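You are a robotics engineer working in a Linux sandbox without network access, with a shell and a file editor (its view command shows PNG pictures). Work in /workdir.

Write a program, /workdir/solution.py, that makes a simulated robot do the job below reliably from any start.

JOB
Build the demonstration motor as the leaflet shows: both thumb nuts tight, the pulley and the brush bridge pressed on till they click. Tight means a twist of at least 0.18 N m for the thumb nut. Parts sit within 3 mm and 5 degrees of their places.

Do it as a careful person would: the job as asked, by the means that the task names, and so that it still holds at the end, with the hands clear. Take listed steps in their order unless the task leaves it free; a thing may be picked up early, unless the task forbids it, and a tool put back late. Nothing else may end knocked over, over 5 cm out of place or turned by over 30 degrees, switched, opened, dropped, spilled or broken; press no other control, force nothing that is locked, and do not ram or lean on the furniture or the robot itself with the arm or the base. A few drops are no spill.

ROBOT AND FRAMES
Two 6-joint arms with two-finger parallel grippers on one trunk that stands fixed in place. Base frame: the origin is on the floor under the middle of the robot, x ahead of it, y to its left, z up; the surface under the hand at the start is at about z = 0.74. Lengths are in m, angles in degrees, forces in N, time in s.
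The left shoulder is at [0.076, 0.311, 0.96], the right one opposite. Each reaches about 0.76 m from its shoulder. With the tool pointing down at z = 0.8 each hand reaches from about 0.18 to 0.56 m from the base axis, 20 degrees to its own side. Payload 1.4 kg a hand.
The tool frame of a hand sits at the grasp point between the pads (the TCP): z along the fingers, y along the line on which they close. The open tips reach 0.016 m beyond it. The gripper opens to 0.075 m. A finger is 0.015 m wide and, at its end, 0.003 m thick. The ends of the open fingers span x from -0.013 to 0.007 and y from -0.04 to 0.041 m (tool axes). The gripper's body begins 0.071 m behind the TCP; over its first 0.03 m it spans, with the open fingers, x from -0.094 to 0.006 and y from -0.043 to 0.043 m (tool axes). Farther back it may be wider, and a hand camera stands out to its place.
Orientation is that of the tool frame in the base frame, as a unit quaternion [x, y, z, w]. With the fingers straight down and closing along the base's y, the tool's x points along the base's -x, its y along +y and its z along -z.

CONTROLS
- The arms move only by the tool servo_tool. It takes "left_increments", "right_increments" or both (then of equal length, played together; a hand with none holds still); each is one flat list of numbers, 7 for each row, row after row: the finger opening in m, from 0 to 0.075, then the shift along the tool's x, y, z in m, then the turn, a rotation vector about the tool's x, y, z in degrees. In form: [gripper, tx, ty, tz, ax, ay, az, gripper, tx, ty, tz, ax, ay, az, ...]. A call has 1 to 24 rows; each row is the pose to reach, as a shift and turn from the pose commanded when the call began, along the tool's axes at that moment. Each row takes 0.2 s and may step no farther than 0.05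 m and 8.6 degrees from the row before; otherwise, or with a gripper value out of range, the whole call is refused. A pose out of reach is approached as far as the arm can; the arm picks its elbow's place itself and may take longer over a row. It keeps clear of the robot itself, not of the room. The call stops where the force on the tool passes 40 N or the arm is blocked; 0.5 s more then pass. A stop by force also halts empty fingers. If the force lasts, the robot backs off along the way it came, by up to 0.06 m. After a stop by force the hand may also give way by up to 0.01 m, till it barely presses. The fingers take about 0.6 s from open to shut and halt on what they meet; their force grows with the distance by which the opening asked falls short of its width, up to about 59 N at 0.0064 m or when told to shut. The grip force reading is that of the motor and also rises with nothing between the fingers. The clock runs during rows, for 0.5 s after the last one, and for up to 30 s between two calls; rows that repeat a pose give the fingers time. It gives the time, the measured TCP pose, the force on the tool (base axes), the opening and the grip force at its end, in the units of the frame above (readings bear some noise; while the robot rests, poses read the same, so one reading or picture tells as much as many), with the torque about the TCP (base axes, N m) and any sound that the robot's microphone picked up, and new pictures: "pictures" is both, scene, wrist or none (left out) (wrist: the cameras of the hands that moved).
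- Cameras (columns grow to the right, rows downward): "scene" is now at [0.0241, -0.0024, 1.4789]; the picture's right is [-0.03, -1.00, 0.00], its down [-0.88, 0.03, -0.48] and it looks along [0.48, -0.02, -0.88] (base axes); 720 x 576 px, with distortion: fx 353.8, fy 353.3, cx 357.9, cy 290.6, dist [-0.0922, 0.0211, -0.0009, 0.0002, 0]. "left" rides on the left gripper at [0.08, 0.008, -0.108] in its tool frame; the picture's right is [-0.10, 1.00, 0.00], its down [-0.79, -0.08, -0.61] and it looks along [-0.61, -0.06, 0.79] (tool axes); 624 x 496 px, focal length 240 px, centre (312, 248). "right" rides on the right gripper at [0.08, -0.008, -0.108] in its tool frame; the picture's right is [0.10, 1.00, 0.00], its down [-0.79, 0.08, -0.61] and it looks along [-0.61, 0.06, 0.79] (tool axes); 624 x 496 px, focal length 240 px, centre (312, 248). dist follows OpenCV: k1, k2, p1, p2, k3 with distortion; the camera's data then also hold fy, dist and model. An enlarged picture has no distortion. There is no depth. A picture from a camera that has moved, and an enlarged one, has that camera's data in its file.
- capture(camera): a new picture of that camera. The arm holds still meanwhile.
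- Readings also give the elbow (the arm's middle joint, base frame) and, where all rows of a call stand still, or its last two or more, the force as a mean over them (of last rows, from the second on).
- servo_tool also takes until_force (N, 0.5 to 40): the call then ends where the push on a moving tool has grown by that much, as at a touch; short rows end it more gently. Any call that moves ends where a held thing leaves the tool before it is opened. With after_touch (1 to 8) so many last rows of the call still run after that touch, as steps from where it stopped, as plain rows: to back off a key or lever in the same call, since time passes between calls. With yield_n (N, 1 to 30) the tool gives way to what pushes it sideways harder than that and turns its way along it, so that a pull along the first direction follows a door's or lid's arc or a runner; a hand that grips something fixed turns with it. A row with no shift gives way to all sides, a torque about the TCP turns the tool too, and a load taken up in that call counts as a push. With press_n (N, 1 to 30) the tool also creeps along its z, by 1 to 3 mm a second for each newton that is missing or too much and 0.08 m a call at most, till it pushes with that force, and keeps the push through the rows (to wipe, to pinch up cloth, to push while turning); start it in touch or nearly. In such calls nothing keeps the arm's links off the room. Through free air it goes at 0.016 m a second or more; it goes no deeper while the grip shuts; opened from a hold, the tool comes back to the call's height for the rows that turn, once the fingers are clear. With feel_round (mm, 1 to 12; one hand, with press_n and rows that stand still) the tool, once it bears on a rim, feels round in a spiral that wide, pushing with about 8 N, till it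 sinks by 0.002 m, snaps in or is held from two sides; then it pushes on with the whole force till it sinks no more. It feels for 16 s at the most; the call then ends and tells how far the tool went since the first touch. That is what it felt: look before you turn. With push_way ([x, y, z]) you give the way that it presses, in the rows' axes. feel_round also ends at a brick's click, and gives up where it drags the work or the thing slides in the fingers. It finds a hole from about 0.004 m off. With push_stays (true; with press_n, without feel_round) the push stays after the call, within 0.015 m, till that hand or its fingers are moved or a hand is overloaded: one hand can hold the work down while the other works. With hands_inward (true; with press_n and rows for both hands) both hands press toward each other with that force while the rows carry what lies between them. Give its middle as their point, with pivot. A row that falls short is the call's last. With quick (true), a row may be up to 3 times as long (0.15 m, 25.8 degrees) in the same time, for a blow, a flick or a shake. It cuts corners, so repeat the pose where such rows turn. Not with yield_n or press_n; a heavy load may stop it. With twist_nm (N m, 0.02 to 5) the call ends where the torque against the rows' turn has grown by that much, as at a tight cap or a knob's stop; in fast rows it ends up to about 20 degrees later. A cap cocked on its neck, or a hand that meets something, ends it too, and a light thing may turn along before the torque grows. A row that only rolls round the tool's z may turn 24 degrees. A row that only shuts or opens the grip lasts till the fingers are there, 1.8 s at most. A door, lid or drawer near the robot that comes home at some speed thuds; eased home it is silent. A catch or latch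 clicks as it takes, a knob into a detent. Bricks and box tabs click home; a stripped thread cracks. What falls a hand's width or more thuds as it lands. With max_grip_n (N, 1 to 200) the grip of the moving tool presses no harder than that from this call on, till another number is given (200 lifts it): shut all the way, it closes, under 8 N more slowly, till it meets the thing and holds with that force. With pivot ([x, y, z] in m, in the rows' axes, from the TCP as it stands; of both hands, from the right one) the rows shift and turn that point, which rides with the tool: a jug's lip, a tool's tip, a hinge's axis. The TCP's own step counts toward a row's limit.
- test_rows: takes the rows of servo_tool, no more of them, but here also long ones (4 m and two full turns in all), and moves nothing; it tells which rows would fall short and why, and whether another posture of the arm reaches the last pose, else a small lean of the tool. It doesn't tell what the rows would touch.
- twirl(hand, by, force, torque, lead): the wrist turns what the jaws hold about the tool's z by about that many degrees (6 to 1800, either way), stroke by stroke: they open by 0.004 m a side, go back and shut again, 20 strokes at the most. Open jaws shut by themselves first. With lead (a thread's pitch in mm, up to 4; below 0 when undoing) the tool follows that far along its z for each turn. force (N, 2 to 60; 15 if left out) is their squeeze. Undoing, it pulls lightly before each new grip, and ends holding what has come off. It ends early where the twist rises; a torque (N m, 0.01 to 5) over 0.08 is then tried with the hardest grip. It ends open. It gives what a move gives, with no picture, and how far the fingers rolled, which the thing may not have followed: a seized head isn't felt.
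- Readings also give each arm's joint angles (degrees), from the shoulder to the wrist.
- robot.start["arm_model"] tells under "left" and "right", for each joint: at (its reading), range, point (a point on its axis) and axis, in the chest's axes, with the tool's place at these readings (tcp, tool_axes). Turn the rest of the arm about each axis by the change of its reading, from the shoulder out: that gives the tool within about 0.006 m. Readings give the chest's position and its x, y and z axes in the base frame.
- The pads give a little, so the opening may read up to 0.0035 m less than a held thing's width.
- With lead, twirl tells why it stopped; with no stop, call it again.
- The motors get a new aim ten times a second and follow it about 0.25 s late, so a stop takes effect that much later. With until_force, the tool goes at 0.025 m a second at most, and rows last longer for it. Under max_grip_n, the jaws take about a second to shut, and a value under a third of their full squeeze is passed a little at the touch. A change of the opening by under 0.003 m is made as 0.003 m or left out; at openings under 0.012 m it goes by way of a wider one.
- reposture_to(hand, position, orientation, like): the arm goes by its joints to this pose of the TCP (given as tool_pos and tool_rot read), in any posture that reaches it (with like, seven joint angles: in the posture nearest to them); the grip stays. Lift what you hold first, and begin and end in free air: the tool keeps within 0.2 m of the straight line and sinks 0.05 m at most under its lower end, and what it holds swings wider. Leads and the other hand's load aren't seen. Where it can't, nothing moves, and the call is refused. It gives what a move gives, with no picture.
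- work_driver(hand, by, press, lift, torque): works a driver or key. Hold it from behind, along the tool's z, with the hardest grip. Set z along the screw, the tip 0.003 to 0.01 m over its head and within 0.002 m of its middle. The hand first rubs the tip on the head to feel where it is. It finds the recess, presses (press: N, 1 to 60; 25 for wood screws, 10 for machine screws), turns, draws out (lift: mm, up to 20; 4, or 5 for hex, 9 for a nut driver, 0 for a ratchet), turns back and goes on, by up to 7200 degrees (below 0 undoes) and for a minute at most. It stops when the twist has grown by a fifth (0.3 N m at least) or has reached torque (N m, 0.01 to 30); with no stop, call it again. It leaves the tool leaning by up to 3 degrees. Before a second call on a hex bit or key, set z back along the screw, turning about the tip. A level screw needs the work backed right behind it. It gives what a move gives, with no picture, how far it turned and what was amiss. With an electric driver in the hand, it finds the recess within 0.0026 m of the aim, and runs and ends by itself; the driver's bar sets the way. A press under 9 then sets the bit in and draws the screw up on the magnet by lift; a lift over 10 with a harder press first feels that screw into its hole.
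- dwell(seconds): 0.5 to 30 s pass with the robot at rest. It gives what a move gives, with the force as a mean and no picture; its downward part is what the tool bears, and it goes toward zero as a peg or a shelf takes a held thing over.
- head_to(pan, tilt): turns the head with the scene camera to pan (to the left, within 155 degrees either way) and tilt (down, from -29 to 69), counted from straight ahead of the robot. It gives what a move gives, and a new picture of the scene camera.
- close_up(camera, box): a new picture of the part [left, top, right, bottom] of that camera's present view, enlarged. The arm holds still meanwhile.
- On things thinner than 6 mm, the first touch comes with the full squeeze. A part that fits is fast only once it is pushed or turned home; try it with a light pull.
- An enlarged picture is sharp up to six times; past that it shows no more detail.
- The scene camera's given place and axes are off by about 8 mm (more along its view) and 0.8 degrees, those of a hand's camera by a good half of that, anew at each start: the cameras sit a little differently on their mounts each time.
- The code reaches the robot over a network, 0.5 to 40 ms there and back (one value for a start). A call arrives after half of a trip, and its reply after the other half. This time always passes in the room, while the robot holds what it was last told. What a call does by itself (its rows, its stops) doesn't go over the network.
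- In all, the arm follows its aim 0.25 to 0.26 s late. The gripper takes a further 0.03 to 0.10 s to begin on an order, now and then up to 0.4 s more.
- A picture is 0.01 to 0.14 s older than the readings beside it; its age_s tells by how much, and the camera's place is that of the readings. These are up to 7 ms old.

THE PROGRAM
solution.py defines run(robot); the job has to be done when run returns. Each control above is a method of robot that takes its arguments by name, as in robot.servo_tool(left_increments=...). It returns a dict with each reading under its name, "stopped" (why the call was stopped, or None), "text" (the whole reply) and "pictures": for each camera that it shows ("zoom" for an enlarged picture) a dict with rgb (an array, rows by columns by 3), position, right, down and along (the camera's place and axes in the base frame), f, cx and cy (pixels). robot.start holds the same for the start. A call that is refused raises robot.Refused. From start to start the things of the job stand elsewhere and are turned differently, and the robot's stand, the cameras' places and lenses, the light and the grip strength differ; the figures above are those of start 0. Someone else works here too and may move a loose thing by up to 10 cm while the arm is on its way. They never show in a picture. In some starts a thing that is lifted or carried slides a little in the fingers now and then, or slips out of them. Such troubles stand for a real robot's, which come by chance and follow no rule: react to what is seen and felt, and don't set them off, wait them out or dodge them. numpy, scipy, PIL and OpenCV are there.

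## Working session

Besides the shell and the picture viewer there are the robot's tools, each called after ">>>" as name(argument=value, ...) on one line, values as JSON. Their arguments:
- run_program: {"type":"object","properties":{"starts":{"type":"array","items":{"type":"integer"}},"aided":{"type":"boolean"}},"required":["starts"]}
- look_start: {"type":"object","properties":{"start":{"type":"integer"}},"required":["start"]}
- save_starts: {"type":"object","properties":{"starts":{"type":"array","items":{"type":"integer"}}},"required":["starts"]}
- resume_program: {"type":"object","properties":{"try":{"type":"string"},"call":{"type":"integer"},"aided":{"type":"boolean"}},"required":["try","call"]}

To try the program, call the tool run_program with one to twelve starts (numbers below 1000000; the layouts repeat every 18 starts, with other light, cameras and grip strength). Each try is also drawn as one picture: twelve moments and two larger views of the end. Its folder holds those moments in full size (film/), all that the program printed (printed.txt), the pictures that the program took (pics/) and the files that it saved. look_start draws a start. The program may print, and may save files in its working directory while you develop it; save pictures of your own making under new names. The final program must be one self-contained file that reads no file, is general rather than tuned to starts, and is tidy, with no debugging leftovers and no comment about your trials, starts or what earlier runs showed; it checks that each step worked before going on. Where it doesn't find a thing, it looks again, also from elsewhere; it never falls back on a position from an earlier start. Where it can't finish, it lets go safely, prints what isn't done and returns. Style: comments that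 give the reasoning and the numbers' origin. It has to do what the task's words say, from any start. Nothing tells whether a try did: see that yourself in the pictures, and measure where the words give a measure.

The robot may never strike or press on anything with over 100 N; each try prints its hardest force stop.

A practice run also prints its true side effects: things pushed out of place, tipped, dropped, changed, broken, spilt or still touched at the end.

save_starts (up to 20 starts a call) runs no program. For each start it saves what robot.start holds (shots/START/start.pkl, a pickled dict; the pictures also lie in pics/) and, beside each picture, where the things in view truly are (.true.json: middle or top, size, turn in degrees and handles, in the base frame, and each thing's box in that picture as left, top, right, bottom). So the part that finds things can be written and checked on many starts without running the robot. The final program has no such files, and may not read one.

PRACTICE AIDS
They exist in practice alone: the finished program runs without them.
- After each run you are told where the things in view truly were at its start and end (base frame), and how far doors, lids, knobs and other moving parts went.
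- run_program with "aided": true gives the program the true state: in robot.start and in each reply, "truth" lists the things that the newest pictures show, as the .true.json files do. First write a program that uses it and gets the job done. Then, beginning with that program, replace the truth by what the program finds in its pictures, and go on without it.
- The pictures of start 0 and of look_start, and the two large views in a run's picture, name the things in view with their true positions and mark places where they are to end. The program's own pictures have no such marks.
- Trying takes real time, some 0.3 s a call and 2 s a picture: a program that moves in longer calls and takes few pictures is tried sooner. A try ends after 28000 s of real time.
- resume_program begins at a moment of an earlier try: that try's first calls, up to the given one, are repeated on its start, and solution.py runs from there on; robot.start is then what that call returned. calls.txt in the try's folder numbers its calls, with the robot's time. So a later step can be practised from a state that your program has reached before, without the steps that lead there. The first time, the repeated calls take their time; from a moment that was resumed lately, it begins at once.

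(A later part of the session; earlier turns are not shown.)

```bash
cd /workdir; cat src/g_cell.py
```

```text
# ---------------------------------------------------------------- looking and getting about

class Cell:
    """The robot at its table: what it knows of the things there, and how its arms get round them."""

    def __init__(self, robot):
        self.robot, self.world = robot, World()
        self.arms = [Arm(robot, hand) for hand in SIDE]
        self.scene, self.levelled, self.white = None, np.eye(4), None
        self.trying, self.shunned = None, []            # the grip in use, and those that brought trouble

    # ---- free space

    def room(self, arm, T, opening=None, but=(), load=True, far=0.03):
        """The least gap (m) that the hand and its load would keep at this pose."""
        mine = [(arm.shape(opening), T)] + ([(arm.load.kind.shape, T @ arm.grasp)] if arm.load and load else [])
        return min(self.world.room(body, but, far) for body in mine)

    def route(self, arm, goal):
        """A way by the joints that keeps 15 mm off everything, or as much as its ends do."""
        def room(q):
            return self.room(arm, arm.pose_at(q), far=0.016)
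        ends = [(arm.pose_at(q), min(0.015, room(q) - 0.001)) for q in (arm.q, goal)]
        least = min(0, *(arm.leeway(arm.pose_at(q), q) for q in (arm.q, goal))) - 0.5

        def clear(q):
            T = arm.pose_at(q)
            return arm.leeway(T, q) > least and room(q) >= min(0.015, *(r + 0.1 * gap(T, E)[0] for E, r in ends))
        rng, up = np.random.default_rng(0), np.array([0, -1, 0, 0.6, 0, 0])
        routes = [[]] + [[arm.q + a * up, goal + b * up] for a, b in ((0, 8), (8, 0), (8, 8), (16, 16), (28, 28))]
        routes += [[q + rng.uniform(0, 30) * up + rng.normal(0, 10, 6) for q in (arm.q, goal)] for _ in range(40)]
        for via in routes:
            stops = [arm.q, *np.clip(np.reshape(via, (-1, 6)), Q_LOW + 1, Q_HIGH - 1), goal]
            path = [q for a, b in zip(stops, stops[1:]) for q in arm.swing(a, b)]
            if all(clear(q) and clear((p + q) / 2) for p, q in zip([arm.q] + path, path)):
                return path
        raise Trouble('no free way for the %s arm' % arm.hand)

    def travel(self, arm, goal):
        """Goes to a pose or to joint angles, round whatever is in the way."""
        q = arm.joints_for(goal) if goal.ndim == 2 else goal
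        if slack(q) < -3:
            raise Trouble('out of the %s arm\'s reach' % arm.hand)
        if np.abs(q - arm.q).max() > 1.5:
            arm.bias = BIAS
            arm.follow(self.route(arm, q))
            if np.abs(q - arm.q).max() > 1.5 and np.linalg.norm(arm.force) < 6:
                # Nothing holds the hand back, so the robot has changed its aim to keep clear of itself.
                log('RESYNC', arm.hand, (arm.q - q).round(1), arm.force)
                arm.command = arm.command + arm.q - q
                arm.follow(arm.swing(arm.q, q))

    def park(self, *arms):
        """Draws the arms up and a little outward, where they hide nothing from the scene camera."""
        for arm in arms or self.arms:
            self.travel(arm, np.array([30.0 * SIDE[arm.hand], -15, 95, 82, 90, 0]))

    # ---- the scene camera

    def zoom(self, P, half):
        """The scene camera's picture, enlarged to half (m) round a point."""
        X = apply(inv(self.levelled @ camera_of(self.scene)), P)
        x, f = X[:2] / X[2], self.scene['f']
        u, w = (self.scene['cx'], self.scene['cy']) + f * x * (1 + self.scene['dist'][0] * x @ x), f * half / X[2]
        box = np.clip([*(u - w), *(u + w)], 0, self.scene['rgb'].shape[1::-1] * 2).astype(int).tolist()
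        picture = self.robot.close_up(camera='scene', box=box)['pictures']['zoom']
        return View(picture, self.levelled @ camera_of(picture), self.white)

    def overview(self):
        return top_view([self.zoom((0.41, y, PLATE), 0.33) for y in (0.22, -0.3)])

    def first_look(self):
        """Finds the base and levels the scene camera by it, then finds all that stays in place."""
        world = self.world
        self.park()
        self.scene = self.robot.head_to(pan=0, tilt=60)['pictures']['scene']
        top = self.overview()
        top.white = self.white = rough_white(top)
        world.find_table(top)
        world.find_leaflet(top)
        found = world.find(world.base, top)
        if found.support < 0.45:
            raise Trouble('the base is not to be seen')
        view = self.zoom(found.T[:3, 3], 0.15)
        T = fit(BASE.shape, found.T, [view], reach=0.008).T
        self.levelled, self.white = levelling(T, view.eye) @ self.levelled, plate_white(view, T)
        world.base.T = levelling(T, view.eye) @ T
        top = self.overview()
        world.find_table(top)
        world.find_leaflet(top)
        world.find_boards(top)
        for arm in self.arms:
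            arm.walls = world.walls
        for part in world.parts:
            self.spot(part, top)

    def spot(self, part, top):
        """Searches the top view for a part, and fits it in an enlarged picture."""
        world, part.T = self.world, None
        found = world.find(part, top)
        if found.T is not None:
            middle = apply(found.T, part.kind.middle)
            view = self.zoom(middle, 0.11)
            found = world.refine(part, found.T, view)
            if found.support < 0.87 or not lies_flat(part.kind, found.T):
                found = max(found, world.near(part, view, middle, 0.012), key=lambda f: f.support)
            if found.support > FAIR_FIT:
                world.put(part, found.T)
        return found.support

    def locate_base(self, top=None):
        """Fits the base afresh in the scene camera's picture, and searches for it if it has gone."""
        world, found = self.world, Fit(None)
        for wide in (False, True):
            if wide:
                mounted = [p for p in world.parts if p.on_base is not None]
                for part in mounted:
                    part.T = None
                before, world.base.T = world.base.T, None
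                guess = world.find(world.base, top or self.overview()).T
                world.move_base(before if guess is None else guess)
            view = self.zoom(world.base.T[:3, 3], 0.17)
            for reach in (0.005, 0.015):
                T = world.base.T
                found = max(found, fit(BASE.shape, T, [view], world.bodies([world.base]), reach, (T, (0.02, 0.02, 0.0005, 0.2, 0.2, 10))),
                            key=lambda f: f.support)
            log('base', '%.2f' % found.support, six(inv(world.base.T) @ found.T))
            if found.support > 0.7 or wide and found.support > 0.5:
                return world.move_base(found.T)
        raise Trouble('the base is not to be seen')

    def look_again(self):
        """Checks that the base and the loose parts are where they were, and searches for the rest."""
        world = self.world
        self.park()
        top = self.overview()
        self.locate_base(top)
        loose = [part for part in world.parts if part.on_base is None and not part.held]
        for part in loose:
            if part.T is not None:
                found = world.refine(part, part.T, top)
                if found.support < 0.55 or apart(part.kind, found.T, part.T) > 0.005:
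                    log('gone', part.kind.name, '%.2f' % found.support)
                    part.T = None
        for part in loose:
            if part.T is None:
                log('spot', part.kind.name, '%.2f' % self.spot(part, top))

    # ---- the hand cameras

    def viewpoint(self, arm, P, distance, yaw, tilt, roll=0.0):
        """The tool pose from which the hand's camera sees a point a little above its fingers."""
        T = rot('z', yaw) @ DOWN @ rot('y', tilt) @ rot('x', roll)
        camera = T @ arm.mount
        return shifted(T, P - distance * unit(camera[:3, 2] - 0.33 * camera[:3, 1]) - camera[:3, 3])

    def calibrate(self, arm, count=5):
        """Looks at the base from several postures, as unlike as may be, to learn the arm's errors."""
        base, rng = self.world.base.T, np.random.default_rng(0)
        postures = []
        for _ in range(600):
            T = self.viewpoint(arm, base[:3, 3], rng.uniform(0.22, 0.3), -SIDE[arm.hand] * 35 + rng.uniform(-130, 130),
                               rng.uniform(-30, 40), rng.uniform(-30, 30))
            if arm.reaches(T, 6) and len(postures) < 50 and self.room(arm, T, far=0.05) > 0.045:
                postures.append(arm.joints_for(T))
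        chosen = [min(postures, key=lambda q: abs(q[4] - 90) + abs(q[5]))]
        while len(chosen) < count:
            chosen.append(max(postures, key=lambda q: min(np.linalg.norm((q - c) * (1, 1, 1, 1, 1.5, 0.6)) for c in chosen)))
        sightings, finger_views, fingers = [], [], None
        for q in chosen[:1] + sorted(chosen[1:], key=lambda q: q[5]):
            self.travel(arm, q)
            view = arm.look(base[:3, 3], 0.15)
            others = self.world.bodies([self.world.base]) + [(arm.shape(camera=False), arm.T)]
            best = Fit(None)
            # The wrist may be off by 6 degrees either way, so the fit starts from a ring of guesses.
            for a in np.vstack([(0, 0), circle(3.3, 6), circle(6.5, 12)]):
                guess = view.T @ small_pose(np.r_[0, 0, 0, a, 0]) @ inv(view.T) @ base
                best = max(best, fit(BASE.shape, guess, [view], others, 0.012), key=lambda f: f.support)
                if best.support > GOOD_FIT:
                    break
            if best.support > 0.7:
                sightings.append((arm.q, inv(view.T) @ best.T, base))
                arm.white = plate_white(view, best.T)
            if len(finger_views) < 3:
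                finger_views.append(arm.look(apply(arm.T, (0, 0, -0.005)), 0.05))
                views = [View(v.picture, np.eye(4)) for v in finger_views]
                fingers = fit(arm.shape(camera=False), inv(MOUNT[arm.hand]), views, reach=0.008,
                              prior=(inv(MOUNT[arm.hand]), (0.004, 0.004, 0.004, 0.6, 0.6, 0.6)))
            miss = arm.calibrate(sightings, fingers.T)
            log('cal', arm.hand, q.round(), '%.2f %.2f' % (best.support, fingers.support), arm.errors.round(1), np.abs(miss).max().round(1))
        if len(sightings) < 3:
            raise Trouble('the %s hand\'s camera doesn\'t find the base' % arm.hand)

    def sweep(self, part):
        """Looks for a part that the scene camera doesn't show with the hand cameras, from beyond."""
        world = self.world
        for arm in self.arms if part.kind in (POST, BAR, NUT) else self.arms[::-1]:
            self.park(*(other for other in self.arms if other is not arm))
            for x, y in ((0.48, 0.3), (0.48, 0.05), (0.3, 0.05), (0.3, 0.3), (0.4, 0.45), (0.6, 0.25), (0.6, 0.05)):
                P = np.array([x, y * SIDE[arm.hand], TABLE])
                poses = [self.viewpoint(arm, P, 0.27, yaw, tilt) for tilt in (15, 0, -15, -30) for yaw in range(-120, 121, 30)]
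                poses = [T for T in poses if arm.reaches(T, 5) and self.room(arm, T) > 0.025]
                if poses:
                    self.travel(arm, max(poses, key=lambda T: -(T @ arm.mount)[2, 2]))
                    view, world.extra = arm.look(P, 0.19, arm.white), [(arm.shape(camera=False), arm.T)]
                    found, world.extra = world.find(part, view), []
                    note('sweep', view, [(part.kind.shape, found.T)], part.kind.name, '%.2f' % found.support)
                    if found.support > 0.68:
                        return world.put(part, found.T)
        raise Trouble('the %s is nowhere to be seen' % part.kind.name)
```

```bash
cd /workdir; cat src/h_grasp.py src/i_job.py
```

```text
# ---------------------------------------------------------------- choosing grips

class Hold:
    """A way to grip a part: the tool's pose in the part's frame, the width between the pads, and
    a cost for how insecure it is."""

    def __init__(self, G, width, cost, lean):
        self.G, self.width, self.cost, self.lean = G, width, cost, lean


def make_holds(*faces, leans=range(-165, 181, 15)):
    """faces: (closing axis, width, heights of the pads' middle, cost), in mm. The fingers come from
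    every side in steps of 15 degrees, and may stop a little short to keep their tips off the table."""
    return [Hold(pose((0, 0, z * MM)) @ rot('z', 90 * (axis == 'x')) @ DOWN @ rot('y', lean) @ pose(-PADS - (0, 0, short * MM)),
                 width * MM, cost + 0.02 * short ** 2, lean)
            for axis, width, heights, cost in faces for z in heights for lean in leans for short in (0, 2, 4, 6)]


MAGNET_HOLDS = make_holds(('x', 50, (52, 35), 0), ('y', 20, (52, 35), 0))
HOLDS = {POST: make_holds(('y', 52, (38, 27), 0), ('x', 18, (38, 27), 0.2)),
         BAR: make_holds(('y', 52, (8,), 0.2), ('x', 18, (8,), 0)),
         NUT: make_holds(('y', 25.6, (11,), 0)),
         # To stand the pulley on edge, the hand must lean about 45 degrees at both ends and just clears the table.
         PULLEY: make_holds(('y', 34, (7.5,), 0)) + make_holds(('y', 34, (9.5,), 0.1), leans=(-48, -45, -38, 38)),
         ARMATURE: make_holds(('y', 44.4, (12,), 0)),
         RED: MAGNET_HOLDS, BLUE: MAGNET_HOLDS,
         BRIDGE: make_holds(('y', 52, (72, 62), 0), ('y', 52, (40,), 0.2), ('x', 16, (73,), 0.5))}


def turns(kind):
    """The turns after which a part does its job as before. None may go in upside down: even the
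    pulley, whose faces look alike, catches only with the one that it lay on toward the collar."""
    return np.array([rot('z', a) for a in range(0, 360, 15 if kind.round else 180)])


def aligned(kind, T, like):
    """Of the poses that look like T, the nearest to another."""
    T = min((T @ S for S in twins(kind)), key=lambda S: gap(S, like)[1] if not kind.round else -S[:3, 2] @ like[:3, 2])
    return pose(T[:3, 3], level(like[:3, 2], T[:3, 2]) @ like[:3, :3]) if kind.round else T


def squared(kind, T):
    """A round part's pose, turned about its axis till its y is level."""
    across = np.cross(UP, T[:3, 2])
    if not kind.round or np.linalg.norm(across) < 0.05:
        return T
    return pose(T[:3, 3], np.array([np.cross(unit(across), T[:3, 2]), unit(across), T[:3, 2]]).T)


def way_out(G):
    """Upward, as nearly as the open fingers can leave a thing."""
    return unit(UP - G[2, 1] * G[:3, 1])


class Grip:
    """A hold at a place: the tool's pose there, how wide the fingers may open, and a cost."""

    def __init__(self, hold, T, opening, cost):
        self.hold, self.T, self.opening, self.cost = hold, T, opening, cost


class Site:
    """Tells at what cost an arm can take or let go of a part at one pose, for each of its holds.
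    The cost grows as the hand leans (by the weight upright), as its joints near their limits and
    as it comes close to other things. way: the shift that it must be able to make with the part."""

    def __init__(self, cell, arm, part, T, way=0.05 * UP, upright=1.5, holds=None):
        self.cell, self.arm, self.part, self.T, self.way = cell, arm, part, squared(part.kind, T), way
        self.holds = holds or HOLDS[part.kind]
        P = self.poses = (self.T @ turns(part.kind))[None] @ np.array([hold.G for hold in self.holds])[:, None]
        ground = cell.world.ground(apply(self.T, [part.kind.middle]), plate=False)[0]
        floor = min(ground, apply(self.T, part.kind.shape.corners)[:, 2].min()) + 0.0012
        fine = (P[..., 2, 2] < -0.25) & (np.abs(P[..., 2, 1]) < 0.75)
        fine[fine] = (P[fine][:, 2, :3] @ make_hand(15).corners.T).min(1) + P[fine][:, 2, 3] > floor
        P, self.bounds = P[fine], np.full(fine.shape, np.inf)
        spare = np.minimum(arm.spare(P), arm.spare(shifted(P, way)))
        cost = (1 - np.minimum(spare, 20) / 20) ** 2 * 2 + upright * (1 + P[:, 2, 2] + 2 * P[:, 2, 1] ** 2)
        self.bounds[fine] = np.where(spare > 3, cost, np.inf)
        self.costs, self.grips = self.bounds.min(1), {}         # as if nothing were in the way, till checked

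    def grip(self, h):
        """The best grip with hold number h, or None."""
        if h not in self.grips:
            best = None
            for i in np.argsort(self.bounds[h]):
                if self.bounds[h, i] < (best.cost - 0.05 if best else np.inf):
                    found = self.rate(self.holds[h], self.poses[h, i], self.bounds[h, i])
                    best = found if found and (best is None or found.cost < best.cost) else best
            self.grips[h], self.costs[h] = best, best.cost if best else np.inf
        return self.grips[h]

    def rate(self, hold, G, cost=0.0):
        best = None
        cost += 1.2 * sum(d < 0.03 and a < 25 for d, a in (gap(G, T) for T in self.cell.shunned))
        for play in (0.016, 0.008):
            opening = min(OPEN, hold.width + play)
            hand = self.arm.shape(opening)
            room = clearance((hand, G), (self.part.kind.shape, self.T), 0.004) + 0.005
            for shift in [out * way_out(G) for out in (0, 0.015, 0.03, 0.05)] + [self.way]:
                if room > 0.002:
                    room = min(room, self.cell.world.room((hand, shifted(G, shift)), [self.part], 0.008, 0.007))
            rated = cost + 3 * (1 - min(room, 0.008) / 0.008) ** 2 + 40 * (0.016 - play)
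            if room > 0.002 and (best is None or rated < best.cost):
                best = Grip(hold, G, opening, rated)
            if room >= 0.007 or room < -0.003:
                break
        return best


def cheapest_chain(sites, ends, limit):
    """The cheapest chain of moves for a part from the first pose to one that may be the last.
    sites[a][i] is arm a's Site at pose i, and ends[i] the cost of ending there. A move costs 1
    and its two grips. Grips are checked against the surroundings only once a chain counts on them.
    Returns the cost and the moves, each (site, grip, site, grip), or None beyond the limit."""
    insecure = np.array([hold.cost for hold in sites[0][0].holds], np.float32)
    costs = np.array([[site.costs for site in row] for row in sites], np.float32)
    moves = np.stack([(costs + costs[:, i:i + 1] + insecure).min(2) for i in range(len(ends))], 1) + 1
    for _ in range(1500):
        step, ahead = moves.min(0) + np.diag(np.full(len(ends), np.inf)), [np.array(ends, float)]
        for _ in range(4):
            ahead.append(np.minimum(ahead[0], (step + ahead[-1]).min(1)))
        total = ahead.pop()[0]
        if total >= limit:
            return None
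        chain, i, checked = [], 0, True
        while not chain or ahead and (step[i] + ahead[-1]).min() < ends[i]:
            j = (step[i] + ahead.pop()).argmin()
            a = moves[:, i, j].argmin()
            h = (costs[a, i] + costs[a, j] + insecure).argmin()
            for k in (i, j):
                if h not in sites[a][k].grips or costs[a, k, h] != np.float32(sites[a][k].costs[h]):
                    sites[a][k].grip(h)
                    checked &= sites[a][k].costs[h] < costs[a, k, h] + 0.15
                    costs[a, k, h] = sites[a][k].costs[h]
                    moves[a, k] = moves[a, :, k] = (costs[a] + costs[a, k] + insecure).min(1) + 1
            chain.append((sites[a][i], sites[a][i].grips[h], sites[a][j], sites[a][j].grips[h]))
            i = j
            if not checked:
                break
        if checked:
            return total, chain


# ---------------------------------------------------------------- taking parts up and setting them down

class Seat:
    """A part's place on the base (mm). It comes in against the direction out: entry is how far
    from its place it first meets the base, and clear how far it is free of everything."""

    def __init__(self, name, kind, place, entry, clear, R=np.eye(4), out=UP):
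        self.name, self.kind, self.T = name, kind, pose(np.array(place) * MM) @ R
        self.entry, self.clear, self.out = entry * MM, clear * MM, np.array(out, float)


ALONG = rot('y', 90)
ENDS = (('commutator', -POST_X), ('pulley', POST_X))
BAR_TOP = POST_TOP + 12
# In the leaflet's order.
SEATS = ([Seat('post at the %s end' % end, POST, (x, 0, 0), STUD_TOP, 96) for end, x in ENDS]
         + [Seat('armature', ARMATURE, (0, 0, AXIS_Z), 6.6, 48, ALONG)]
         + [Seat('bar at the %s end' % end, BAR, (x, 0, POST_TOP), STUD_TOP - POST_TOP, 44) for end, x in ENDS]
         + [Seat('thumb nut at the %s end' % end, NUT, (x, ROD_Y, BAR_TOP), STUD_TOP - BAR_TOP, 34) for end, x in ENDS]
         + [Seat('pulley', PULLEY, (86.2, 0, AXIS_Z), 13.3, 38, ALONG, (1, 0, 0)),
            Seat('red magnet', RED, (POCKET_X, -POCKET_Y, 0), POCKET_TOP, 92),
            Seat('blue magnet', BLUE, (POCKET_X, POCKET_Y, 0), POCKET_TOP, 92),
            Seat('brush bridge', BRIDGE, (PIN_X, 0, 0), PIN_TOP, 98)])
# How a part may rest on the table between two grips: first as it is wanted, then on the way there.
RESTS = {POST: (np.eye(4), ALONG), BAR: (np.eye(4), ALONG), NUT: (np.eye(4), ALONG), PULLEY: (ALONG, np.eye(4)), ARMATURE: (ALONG,),
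         RED: (np.eye(4), rot('x', 90)), BLUE: (np.eye(4), rot('x', 90)), BRIDGE: (np.eye(4), ALONG)}


class Handler(Cell):
    """Takes parts up, sees how they lie in the hand and sets them down."""

    def __init__(self, robot):
        super().__init__(robot)
        self.reserved = []                              # poses that the base is still to pass through

    # ---- planning

    def spots(self, arm, part, count):
        """Level places, on the table or a board, with room round them and in an arm's easy reach."""
        world, radius = self.world, part.kind.radius
        P = np.array([(x, y, TABLE) for x in np.arange(0.2, 0.54, 0.02) for y in np.arange(-0.6, 0.6, 0.02)])
        P = P[world.on_table(P, radius + 0.015)]
        rim = np.c_[circle(min(radius, 0.045) + 0.008, 12), np.zeros(12)]
        under = np.array([world.ground(P + d) for d in rim])
        P[:, 2] = under[0]
        P = P[(np.ptp(under, axis=0) == 0) & (under[0] < PLATE)]
        room = np.full(len(P), 0.2)
        for shape, T in world.bodies([part]) + [(BASE.shape, T) for T in self.reserved]:
            room = np.minimum(room, -depth_in(shape, apply(inv(T), P + 0.01 * UP)) - radius)
        reach = np.hypot(P[:, 0] - 0.06, P[:, 1] - 0.3 * SIDE[arm.hand])
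        merit = np.minimum(room, 0.06) - 8 * (reach - 0.37) ** 2 - 0.03 * np.linalg.norm(P - part.middle, axis=1)
        chosen = []
        for i in np.argsort(-merit):
            if room[i] > 0.012 and reach[i] < 0.52 and len(chosen) < count and all(np.linalg.norm(P[i] - c) > 0.07 for c in chosen):
                chosen.append(P[i])
        return chosen

    def rests(self, part, spots):
        """Poses in which a part can rest at these spots, each with the rank of its attitude."""
        kind, found = part.kind, []
        for P in spots:
            for rank, R in enumerate(RESTS[kind]):
                upright = R[2, 2] > 0.9
                for yaw in range(0, 1 if upright and kind.round else 180 if upright else 360, 30):
                    T = rot('z', yaw) @ R @ pose(-kind.middle)
                    found.append((shifted(T, P - UP * apply(T, kind.shape.P)[:, 2].min()), rank))
        return found

    def seat_site(self, arm, part, seat):
        base = self.world.base.T
        site = Site(self, arm, part, base @ seat.T, base[:3, :3] @ seat.out * seat.clear, 1.5 if part.kind is PULLEY else 6)
        if part.kind is NUT:                            # only a hand that stands in line with the stud can turn it
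            site.costs[[hold.lean != 0 for hold in site.holds]] = np.inf
        return site

    def nearer_arm(self, part):
        return self.arms[int(part.middle[1] < 0)]

    def plan(self, part, seat=None, regrips=True):
        """The cheapest chain of moves that brings a part to its seat or, with none, out of the way."""
        arm, best = self.nearer_arm(part), None
        for arms, counts in ((self.arms, (0, 0)), ([arm], (2,)), (self.arms, (4, 4)))[0 if seat else 1:3 if regrips else 1]:
            rests = self.rests(part, [P for a, count in zip(arms, counts) if count for P in self.spots(a, part, count)])
            sites = [[Site(self, a, part, T) for T in [part.T] + [T for T, _ in rests]] + ([self.seat_site(a, part, seat)] if seat else [])
                     for a in arms]
            ends = [np.inf] * (len(rests) + 1) + [0] if seat else [np.inf] + [2.5 * rank for _, rank in rests]
            best = cheapest_chain(sites, ends, best[0] - 0.3 if best else 20) or best
            if best and best[0] < (3.3 if not rests else 9):
                break
        return best

    # ---- doing

    def sight(self, arm, part):
        """Fits a part in the hand camera's picture. Returns its pose, or None, and how much lower the
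        table seems to this arm: at full stretch the hand is up to a centimetre higher than reckoned."""
        kind, world = part.kind, self.world
        picture, hand = arm.look(part.middle, kind.radius + 0.025).picture, arm.shape(camera=False)
        found, drop = Fit(None, -1), 0.0
        for wide, higher in itertools.product((False, True), (0.002, 0.009)):
            if found.support < (0.87 if higher < 0.005 and not lies_flat(kind, part.T if found.T is None else found.T) else GOOD_FIT):
                view = View(picture, shifted(arm.T, higher * UP) @ arm.mount, arm.white)
                world.extra = [(hand, shifted(arm.T, higher * UP))]
                if part.on_base is not None:
                    new = fit(kind.shape, part.T, [view], world.bodies([part]), 0.008 if wide else 0.004)
                else:
                    new = world.near(part, view, part.middle, 0.015) if wide else world.refine(part, part.T, view)
                if new.support > found.support:
                    found, drop, best = new, higher, view
        world.extra = []
        note('sight', best, [(kind.shape, found.T)], kind.name, '%.2f' % found.support, drop, six(found.T @ inv(aligned(kind, part.T, found.T)))[3:], ((apply(found.T, kind.middle) - part.middle) / MM).round(1))
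        if found.support < FAIR_FIT:
            return None, drop
        sunk = 0.0 if part.on_base is not None else np.clip(world.rested(kind, found.T, found.T[:3, 3] + 9 * UP)[2, 3] - found.T[2, 3], -0.005, 0.008)
        return shifted(found.T, sunk * UP), drop + sunk

    def pick(self, arm, part, grip):
        """Grips a part and lifts it. Returns False if a close look calls for a new plan."""
        kind, hold, world, self.trying = part.kind, grip.hold, self.world, grip.T
        self.park(*(other for other in self.arms if other is not arm))
        if abs(arm.opening - grip.opening) > 0.002:
            arm.grip(grip.opening)
        self.travel(arm, shifted(grip.T, 0.05 * way_out(grip.T)))
        T, drop = self.sight(arm, part)
        if T is None:
            part.T = part.on_base = None
            raise Trouble('the %s is not where it was' % kind.name)
        like = grip.T @ inv(hold.G)
        world.put(part, T)
        moved, T = apart(kind, T, like), part.T
        options = squared(kind, T) @ turns(kind) if kind.round and abs(T[2, 2]) < 0.9 else [aligned(kind, T, like)]
        G = min((S @ hold.G for S in options), key=lambda S: gap(S, grip.T)[1])
        upended = kind.flips and T[:3, 2] @ like[:3, 2] < 0
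        if upended or gap(G, grip.T)[1] > 12 or moved > 0.018 or not arm.reaches(G, -2) or \
                moved > 0.01 and not Site(self, arm, part, T, holds=[hold]).rate(hold, G):
            log('REPLAN', kind.name, round(moved / MM, 1), round(gap(G, grip.T)[1], 1), upended)
            return False
        tips = apply(G, arm.shape().corners)
        lift = max(0.0, (world.ground(tips, plate=False) + 0.0015 - tips[:, 2]).max())
        G, aim = shifted(G, -drop * UP), shifted(G, (lift - drop) * UP)
        arm.approach(aim, way_out(G), 0.028, 0.018, 0.009, 0)
        if 0.002 < gap(arm.T, aim)[0] and (arm.T - aim)[2, 3] > 0.0015:
            arm.move(shifted(aim, -0.0005 * UP))
        if gap(arm.T, aim)[0] > 0.005:
            raise Trouble('the fingers met something beside the %s' % kind.name)
        width = arm.grip(0.0)
        log('pick', arm.hand, kind.name, 'lean', hold.lean, 'w %.1f/%.1f' % (width / MM, hold.width / MM), six(inv(G) @ arm.T), 'drop %.1f' % (drop / MM), arm.force)
        part.on_base = None
        if abs(width - hold.width) > 0.004:
            part.T = None
            raise Trouble('the fingers missed the %s' % kind.name)
        # Closing centres the part and squares it to the pads.
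        closed = inv(arm.T) @ G
        middle = apply(closed, PADS)
        arm.grasp = pose(middle * (1, 0, 1), level(closed[:3, 1], (0, 1, 0))) @ pose(-middle) @ closed @ inv(hold.G)
        arm.load, arm.hold, arm.bias, part.held = part, hold, BIAS, True
        arm.move(shifted(arm.T, self.way_off(part)))
        self.inspect(arm, 0.003)
        return True

    def way_off(self, part):
        """The shift that lifts a part, or takes it off the rods, the pins or the shaft that it hangs on."""
        base = self.world.base.T
        for seat in SEATS:
            off = apply(inv(base), part.middle) - apply(seat.T, seat.kind.middle)
            along = off @ seat.out
            if seat.kind is part.kind and np.linalg.norm(off - along * seat.out) < 0.006 and -0.005 < along < seat.entry + 0.003:
                return base[:3, :3] @ seat.out * (seat.clear - along)
        return 0.05 * UP

    def inspect(self, arm, spread=0.001):
        """Measures how the load lies in the fingers: within about spread (m) of how it was taken to
        lie, unless the picture clearly says that it has slid or pivoted."""
        kind = arm.load.kind
        if arm.width < arm.hold.width - 0.006:
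            arm.lose_load()
            raise Trouble('the %s slipped out of the fingers' % kind.name)
        picture = arm.look(apply(arm.T @ arm.grasp, kind.middle), kind.radius + 0.012).picture
        view = View(picture, arm.mount, arm.white)
        others = [(arm.shape(camera=False), np.eye(4))] + [(shape, inv(arm.T) @ T) for shape, T in self.world.bodies()]

        def tried(guess, reach, spread):
            return fit(kind.shape, guess, [view], others, reach, (guess, (spread, 0.0005, spread, 1.5, 2000 * spread, 1.5)))
        found = tried(arm.grasp, 0.003, spread)
        enough = found.support + 0.08
        for slid, pivoted in itertools.product((0, 0.005, 0.01), (0, 10, -10, 22, -22)):
            if found.support < 0.76:
                new = tried(pose(PADS - slid * arm.T[2, :3] * (1, 0, 1)) @ rot('y', pivoted) @ pose(-PADS) @ arm.grasp, 0.005, 0.003)
                found = new if new.support > max(enough, found.support) else found
        note('held', view, [(kind.shape, found.T)] + others, kind.name, '%.2f' % found.support, found.count, six(pose(apply(found.T, kind.middle) - apply(arm.grasp, kind.middle), (found.T @ inv(arm.grasp))[:3, :3])))
        if found.support > 0.5:
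            arm.grasp = found.T
        elif found.count > 0.1 * len(kind.shape.P):
            raise Trouble('the %s doesn\'t lie in the fingers as it should' % kind.name)

    def release(self, arm, opening):
        """Opens the fingers on a part that rests, and draws them off it."""
        part = arm.load
        arm.follow([arm.q], bear=0)
        part.T, part.held, arm.load, arm.bias = arm.T @ arm.grasp, False, None, BIAS
        part.top = part.T[:3, 2]
        arm.grip(opening)
        self.rise(arm)

    def rise(self, arm, height=0.045):
        start = arm.T
        for shift in (height * way_out(start), 0.5 * height * way_out(start), -height * start[:3, 2]):
            if arm.reaches(shifted(start, shift), min(-2, arm.spare(start) - 1)):
                arm.move(shifted(start, shift))
                if gap(arm.T, start)[0] < 0.5 * np.linalg.norm(shift):
                    raise Trouble('the %s hand doesn\'t come free' % arm.hand)
                return

    def set_down(self, arm, grip):
        part, T, self.trying = arm.load, grip.T @ inv(grip.hold.G), grip.T
        self.travel(arm, shifted(T, 0.03 * UP) @ inv(arm.grasp))
        self.inspect(arm)
        G, stalled = T @ inv(arm.grasp), 0
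        arm.approach(G, UP, 0.016, 0.006)
        for _ in range(9):                              # down till the table holds it back, also against 4 N
            height = (arm.T - G)[2, 3]
            arm.move(shifted(G, (height - 0.005) * UP), push=-2 * stalled * UP, bear=0.7)
            stalled = stalled + 1 if height - (arm.T - G)[2, 3] < 0.0025 else 0
            if stalled == 2:
                break
        log('down', six(pose(-T[:3, 3]) @ arm.T @ arm.grasp @ inv(T) @ pose(T[:3, 3])), arm.force)
        self.release(arm, grip.opening)
        part.T = T

    def shift(self, move):
        """Carries a part from one rest to another."""
        here, take, _, leave = move
        if self.pick(here.arm, here.part, take):
            self.set_down(here.arm, leave)

    def put_aside(self, part):
        for _ in range(4):
            before, plan = part.middle, self.plan(part)
            if plan is None:
                raise Trouble('the %s is in the way and can\'t be gripped' % part.kind.name)
            log('ASIDE', part.kind.name, '%.1f' % plan[0], len(plan[1]))
            self.shift(plan[1][0])
            if np.linalg.norm(part.middle - before) > 0.02:
                return

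    def put_back(self, arm):
        """Sets the load down in any way that it can rest, as it now lies in the fingers."""
        part = arm.load
        part.T, held = arm.T @ arm.grasp, [Hold(inv(arm.grasp), arm.hold.width, 0, 0)]
        grips = [Site(self, arm, part, T, 0.03 * UP, holds=held).grip(0) for T, _ in self.rests(part, self.spots(arm, part, 3))]
        grips = [grip for grip in grips if grip]
        if not grips:
            raise Trouble('there is no place to set the %s down' % part.kind.name)
        self.set_down(arm, min(grips, key=lambda grip: grip.cost))
```

```bash
cd /workdir; cat src/j_base.py src/k_insert.py
```

```text
# ---------------------------------------------------------------- bringing the base within reach

def working_poses():
    """For each step, the hand that does it and tool poses (in the base's frame) of which it needs one."""
    def tool(x, y, z, yaws, tilts=(-15, 0, 15), rolls=(0,)):
        return [pose(np.array([x, y, z]) * MM) @ rot('x', roll) @ rot('z', yaw) @ DOWN @ rot('y', tilt)
                for yaw in yaws for tilt in tilts for roll in rolls]
    steps = [('left', tool(x, 0, 135, (0, 180))) for _, x in ENDS]
    steps += [('left', tool(x, ROD_Y, 85, (yaw, yaw + 180), (0,))) for _, x in ENDS for yaw in (0, 60, 120)]
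    steps += [('right', tool(POCKET_X, y, 135, (90, 270))) for y in (-POCKET_Y, POCKET_Y)]
    steps += [('right', tool(POCKET_X, 0, 110, (0, 180))), ('right', tool(PIN_X, 0, 165, (0, 180)))]
    steps += [('right', tool(130, 0, 58, (0,), (0, 15), (-30, 0, 30)) + tool(135, 0, 55, (180,), (-40, -52), (-30, 0, 30)))]
    return [(hand, np.array(poses)) for hand, poses in steps]


class Mover(Handler):
    """The base often stands beyond where a hand can work on it from above, so it is drawn nearer."""

    def ease(self, B):
        """How handy each of these poses of the base is: the degrees left at the tightest step."""
        arms = {arm.hand: arm for arm in self.arms}
        return np.min([arms[hand].spare(B[:, None] @ poses).max(1) for hand, poses in working_poses()], axis=0)

    def base_goal(self):
        """The handiest pose to which the base can slide straight, and the parts that lie in that way."""
        world, now = self.world, self.world.base.T
        goals = np.array([now] + [pose((x, y, PLATE)) @ rot('z', yaw_of(now) + a) for x in np.arange(0.28, 0.45, 0.015)
                                  for y in np.arange(-0.12, 0.12, 0.015) for a in range(-40, 41, 10)])
        ease = self.ease(goals)
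        merit = np.minimum(ease, 24) - np.array([30 * d + 0.1 * a for d, a in (gap(now, B) for B in goals)])
        merit[0] += 4                                   # a small gain isn't worth a move
        rim = np.array([(x, y, -15) for x in np.linspace(-125, 125, 26) for y in (-65, 65)]
                       + [(x, y, -15) for x in (-125, 125) for y in np.linspace(-65, 65, 14)]) * MM
        fixed = world.boards + [b for b in (world.leaflet,) if b]
        loose = [part for part in world.parts if part.T is not None and part.on_base is None]

        def margin(B):
            P = apply(B, rim)
            return min([0.01] + [-depth_in(shape, apply(inv(T), P)).max() for shape, T in fixed])

        def in_the_way(part, way):
            P = np.vstack([apply(inv(B) @ part.T, part.kind.shape.corners) for B in way])
            return (np.abs(P[:, :2]) - BASE.high[:2]).max(1).min() < 0.012
        best, least = (merit[0], [now], [part for part in loose if in_the_way(part, [now])]), min(0.008, margin(now) - 0.001)
        for i in np.argsort(-merit):
            if merit[i] <= best[0]:
                break
            way = [blend(now, goals[i], t) for t in np.linspace(0, 1, 9)]
            if world.on_table(apply(goals[i], rim), -0.01).all() and all(margin(B) >= least for B in way[::-1]):
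                blockers = [part for part in loose if in_the_way(part, way)]
                best = max(best, (merit[i] - 2.5 * len(set(blockers) - set(best[2])), way, blockers), key=lambda b: b[0])
        log('GOAL', six(now).round(), six(best[1][-1]).round(), 'ease %.0f -> %.0f' % (ease[0], self.ease(best[1][-1][None])[0]), [p.kind.name for p in best[2]])
        return best[1:]

    def base_grip(self, goal):
        """A hand and its pose in the base's frame, with a fingertip down in each pocket."""
        now, options = self.world.base.T, []
        for arm, yaw, tilt in itertools.product(self.arms, (0, 180), range(-35, 31, 5)):
            G = pose((POCKET_X * MM, 0, 0.0035 + 0.006 * abs(math.sin(math.radians(tilt))))) @ rot('z', yaw) @ DOWN @ rot('y', tilt) @ pose((0, 0, -0.016))
            spare = min(arm.spare(shifted(now @ G, 0.07 * UP)), *(arm.spare(blend(now, goal, t) @ G) for t in (0, 0.5, 1)))
            if spare > 2:
                room = min(self.room(arm, shifted(B @ G, 0.012 * UP), 0.066, [self.world.base] * (B is goal), far=0.004) for B in (now, goal))
                options.append((min(spare, 20) - 0.4 * abs(tilt + 5) + 5000 * room, room, arm, G))
        options = [option for option in options if option[1] > 0.0005]
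        if not options:
            raise Trouble('no hand can grip the base')
        return max(options, key=lambda option: option[0])[2:]

    def drag(self, goal):
        """Slides the base by its pockets' walls. It takes about 9 N, or 5 N with half its weight
        lifted, which so soft an arm gives only by aiming far ahead."""
        world, start = self.world, self.world.base.T
        arm, G = self.base_grip(goal)
        self.park(*(other for other in self.arms if other is not arm))
        arm.grip(0.066)
        self.travel(arm, shifted(start @ G, 0.07 * UP))
        seen = self.base_seen(arm, start[:3, 3])
        arm.approach(seen @ G, UP, 0.035, 0.024, 0.015, 0.007, 0)
        if gap(arm.T, seen @ G)[0] > 0.005 or abs(arm.grip(0.0) - 0.0505) > 0.004:
            raise Trouble('the fingers missed the base\'s pockets')
        pads, across = apply(inv(start) @ arm.T, PADS), start[:3, 1] @ arm.T[:3, 1]
        G, force, span = inv(start) @ arm.T, 5.0, 0.09          # span: the lever of the friction under it

        def base():
            y = arm.T[:3, 1] * across
            turned = rot('z', math.degrees(math.atan2(-y[0], y[1])))
            return shifted(turned, (apply(arm.T, PADS) - apply(turned, pads)) * (1, 1, 0) + PLATE * UP)

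        def twist(A, B):
            return np.r_[(B - A)[:2, 3], span * math.radians(wrap(yaw_of(B) - yaw_of(A)))]
        whole = twist(start, goal)
        for _ in range(30):
            now = base()
            left = np.linalg.norm(twist(now, goal))
            log('drag', (twist(now, goal) / MM).round(), force, six(inv(now @ G) @ arm.T).round(1), arm.force)
            if left < 0.007:
                break
            aim = blend(start, goal, min(1.0, (twist(start, now) @ whole / np.linalg.norm(whole) + 0.025) / np.linalg.norm(whole)))
            step = twist(now, aim)
            way = unit(step)
            arm.move(aim @ G, 0.04, push=np.r_[force * way[:2], 6, 0, 0, force * span * way[2]])
            share = twist(now, base()) @ way / np.linalg.norm(step)
            force = round(min(11.0, max(1.0, force + np.clip(2 * (0.7 - share), -1.5, 1.0))), 1)
        arm.follow([arm.q] * 2)
        world.move_base(base())
        arm.grip(0.066)
        self.rise(arm, 0.07)
        self.park(arm)
        self.locate_base()

    def fetch_base(self):
        for _ in range(5):
            self.reserved, blockers = self.base_goal()
            if blockers:
                self.put_aside(blockers[0])
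            elif len(self.reserved) > 1:
                self.drag(self.reserved[-1])
            else:
                break
        self.reserved = []

    def base_seen(self, arm, P):
        """The base's pose as this arm's camera tells it, from a picture round a point."""
        world, view = self.world, arm.look(P, 0.12)
        others = world.bodies([world.base]) + [(arm.shape(camera=False), arm.T)]
        others += [(arm.load.kind.shape, arm.T @ arm.grasp)] if arm.load else []
        found = Fit(None, -1)
        for reach in (0.004, 0.008, 0.016):
            if found.support < 0.72:
                prior = world.base.T, (reach, reach, 0.002, 0.6, 0.6, 500 * reach)
                found = max(found, fit(BASE.shape, world.base.T, [view], others, reach, prior), key=lambda f: f.support)
        note('base', view, [(BASE.shape, found.T)] + others, '%.2f' % found.support, found.count, six(inv(world.base.T) @ found.T))
        if found.support < 0.55:
            raise Trouble('the base is not where it was')
        if gap(found.T, world.base.T)[0] > 0.003 or gap(found.T, world.base.T)[1] > 1.5:
            world.move_base(found.T)
        return found.T


# ---------------------------------------------------------------- putting a part in its seat

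class Insertion:
    """Brings the part in a hand along its line into its seat. Each look measures the part and the
    base with the same camera, so the arm's own errors drop out, all but a millimetre or two."""

    # What to do each time that the part sticks: wiggle it, look again, or set it on anew so many mm aside.
    REMEDIES = ('wiggle', 'look', 'wiggle', (1.3, 0), (-1.3, 0), (0, 1.3), (0, -1.3), 'wiggle', (2.4, 0), (-2.4, 0), (0, 2.4), (0, -2.4))

    def __init__(self, cell, arm, seat, place):
        self.cell, self.arm, self.seat, self.place = cell, arm, seat, place     # place: the seat, turned as suits the grip
        self.aside = np.zeros(3)
        self.aim(cell.world.base.T)

    def aim(self, base):
        self.base, self.G, self.out = base, base @ self.place @ inv(self.arm.grasp), base[:3, :3] @ self.seat.out
        self.nose = apply(inv(self.G) @ base, self.seat.T[:3, 3])       # what enters first, in the tool's frame

    def look(self):
        self.cell.inspect(self.arm)
        self.aim(self.cell.base_seen(self.arm, apply(self.cell.world.base.T, self.seat.T[:3, 3])))

    def left(self):
        return (apply(self.arm.T, self.nose) - apply(self.G, self.nose)) @ self.out

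    def at(self, left):
        return shifted(self.G, left * self.out + self.aside)

    def state(self):
        return np.r_[(apply(self.arm.T, self.nose) - apply(self.G, self.nose)) @ self.cell.world.base.T[:3, :3] / MM, np.degrees(rotvec(self.arm.T @ inv(self.G))) @ self.cell.world.base.T[:3, :3]].round(1)

    def line_up(self):
        """From clear of everything to 3 mm before the first touch."""
        arm, entry, self.aside = self.arm, self.seat.entry, np.zeros(3)
        self.look()
        if not (arm.reaches(self.G, -2) and arm.reaches(self.at(self.left()), -2)):
            raise Trouble('the %s lies badly in the fingers' % self.seat.kind.name)
        arm.move(self.at(self.left() - 0.004), learn=True)
        if self.left() > entry + 0.04:                  # magnets and bridge pass close by the armature
            self.trim(0.001)
        arm.approach(self.G, self.out, *np.arange(self.left() - 0.008, entry + 0.02, -0.016), entry + 0.014, entry + 0.009)
        self.look()
        arm.approach(self.G, self.out, entry + 0.005)
        self.trim(0.0007)
        log('lined', self.state())

    def trim(self, within):
        for _ in range(3):
            beside, change = self.arm.steer(self.at(0), self.nose, self.out)
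            if beside < within and np.abs(change).max() < 0.6:
                break
            self.arm.follow([self.arm.q + 0.8 * change])

    def feed(self, depth, tries=len(REMEDIES), near=0.0):
        """Goes on till no more than depth (m) is left, pushing with about 4 N at most; within near
        (m) of its seat it tries only three remedies. Returns whether it got there."""
        arm, stuck = self.arm, 0
        for _ in range(45):
            before = self.left()
            if before < depth or stuck > (3 if before < near else tries) or arm.steer(self.G, self.nose, self.out)[0] > 0.007:
                break
            if stuck:
                remedy = self.REMEDIES[stuck - 1]
                if remedy == 'wiggle' and self.seat.kind is PULLEY and before > self.seat.entry - 0.003:
                    remedy = 0, 0                       # no weight holds it to the shaft's end, so it would only stray
                before += self.free(remedy, before)
                stuck = 0 if before - self.left() > 0.0012 else stuck + 1
            else:
                remedy, step = '', min(0.012 if before < self.seat.entry - 0.014 else 0.005, before + 0.003)
                arm.move(self.at(before - step), 0.03, bear=1.0 - 0.5 * (before < near))
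                stuck = int(before - self.left() < 0.45 * step)
                if not stuck and self.left() > self.seat.entry + 0.001:
                    self.trim(0.0008)
            log('  feed', remedy, stuck, self.state(), arm.force)
        return self.left() < max(depth, near)

    def free(self, remedy, left):
        """Tries to free a part that sticks. Returns by how much a new look has changed what is left."""
        arm, change = self.arm, 0.0
        if remedy == 'wiggle':
            arm.wiggle(arm.steer(self.at(0), self.nose, self.out, 0.001)[1], self.nose, self.out, 1.3, 0.15, 2.5)
            return change
        if remedy == 'look':
            self.look()
            change, remedy = self.left() - left, (0, 0)
        # A picture tells least along the camera's line of sight, so that way is tried first.
        first = unit(np.cross(self.G[:3, 1], self.out))
        self.aside = (remedy[0] * first + remedy[1] * np.cross(self.out, first)) * MM
        arm.move(self.at(left + change + 0.0035), 0.03)
        if self.left() > self.seat.entry + 0.0005:
            self.trim(0.0008)
        arm.move(self.at(left + change - 0.004), 0.015)
        return change

    def back_off(self):
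        for pull in (0, 0, 2, 4, 6):
            if self.left() < self.seat.clear - 0.006:
                self.arm.move(self.at(self.seat.clear), 0.04, push=pull * self.out)
        self.arm.follow([self.arm.q])

    def lower(self):
        """Seats a part that only has to rest in its place. The last millimetres it finds by its weight."""
        if not self.feed(0.0012, near=0.0065 if self.seat.kind is ARMATURE else 0.0045):
            return False
        self.arm.move(self.at(min(self.left(), 0.001) - 0.003), bear=0)
        log('  home', self.state(), self.arm.force)
        return True

    def press(self, most):
        """Pushes harder and harder, up to most (N), till the part clicks home, which takes about 15 N.
        A level push of 14 N would slide the base, so from 12 N on the hand also bears down."""
        arm = self.arm
        for force in range(4, most + 1, 2):
            before = self.left()
            push = -force * self.out - max(0, 1.2 * (force - 12)) * (1 - self.out[2]) * UP
            stopped = arm.send(arm.commands([arm.joints_for(self.at(before - d)) for d in (0.001, 0.002, 0.002)], push, 1)[0])
            log('  press', force, self.state(), arm.force, arm.clicked)
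            if stopped and not arm.load:
                raise Trouble('the %s slipped out of the fingers' % self.seat.name)
            if arm.clicked or stopped or force > 8 and before - self.left() > 0.004:
                break
        arm.follow([arm.q] * 3)


class Wrench:
    """Turns a thumb nut about its stud, stroke by stroke, with the fingers straight down."""

    TOOL = pose((0, 0, 0.021)) @ DOWN                   # fingertips 5 mm over the bar: on the nut's head, high or low
    WIDE = 0.048                                        # 11 mm a side clear of the nut

    def __init__(self, arm, seat, base, tool=TOOL):
        self.arm, self.seat, self.base, self.tool = arm, seat, base, tool
        # The longest run of yaws in reach, clockwise from above, in which the wrist rolls one way.
        yaws = np.arange(0, -720, -15)
        poses = np.array([self.at(yaw) for yaw in yaws])
        fine = np.minimum(arm.spare(poses), arm.spare(shifted(poses, 0.03 * UP))) > 4
        runs = [list(yaws[i:i + n]) for n in range(15, 0, -2) for i in range(24) if fine[i:i + n].all()]
        self.yaws = max(runs, key=lambda run: (len(run), min(arm.spare(self.at(yaw)) for yaw in run)), default=[])

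    def at(self, yaw):
        return self.base @ self.seat.T @ rot('z', yaw) @ self.tool

    def yaw(self):
        """The hand's yaw, counted as those of the stroke are."""
        middle = np.mean(self.yaws)
        return middle - wrap(yaw_of(self.at(middle) @ inv(self.arm.T)))

    def turn(self, yaws, push=0.0, **how):
        """Turns through these yaws while it pushes down (N). Returns whether the twist stopped it."""
        arm = self.arm
        commands, _ = arm.commands([arm.joints_for(self.at(yaw)) for yaw in yaws], -push * UP, 0)
        stopped = arm.send(commands + commands[-1:], quick=True, **how)
        log('  turn', round(self.yaw() - yaws[-1], 1), six(inv(self.at(self.yaw())) @ arm.T), arm.force, arm.torque, 'w %.1f' % (arm.width / MM), stopped)
        if stopped and 'torque grew' not in stopped:
            raise Trouble('the %s arm was stopped: %s' % (arm.hand, stopped))
        return bool(stopped)

    def go_back(self):
        self.arm.grip(self.WIDE)
        self.turn([yaw for yaw in self.yaws[::-1] if yaw > self.yaw() + 5] or self.yaws[:1])

    def take_hold(self, force):
        if abs(self.arm.grip(0.0, force) - 0.025) > 0.003:
            raise Trouble('the fingers don\'t close on the %s' % self.seat.name)

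    def run_down(self):
        """Spins the nut down in a light grip, which slips before it can do harm."""
        for stroke in range(2 + int(2700 / np.ptp(self.yaws))):
            self.take_hold(12)
            stopped = self.turn(self.yaws[1:], 2.0 * (stroke < 2), twist_nm=0.08)
            self.go_back()
            if stopped:
                return

    def draw_tight(self, torque):
        """Turns on in the hardest grip till three readings of the twist average this torque (N m).
        Each step is so short that even a nut that stood fast would get only 0.12 N m more."""
        arm, twists = self.arm, [0, 0, 0]
        self.take_hold(200)
        aim = self.yaw()
        while len(twists) < 45 and aim > self.yaws[-1] and (len(twists) < 15 or max(twists[-6:]) > 0.08):
            aim -= math.degrees(np.clip(torque + 0.12 - max(arm.torque[2], np.mean(twists[-2:])), 0, 0.4) / STIFF[5])
            arm.follow([arm.joints_for(self.at(aim))])
            twists.append(arm.torque[2])
            log('  tight', torque, round(self.yaw() - aim, 2), round(self.yaw() - self.yaws[0], 1), six(inv(self.at(self.yaw())) @ arm.T)[:3], arm.force, arm.torque, 'w %.1f' % (arm.width / MM))
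            if np.mean(twists[-3:]) > torque and min(twists[-3:]) > torque - 0.05:
                return True
        return False
```

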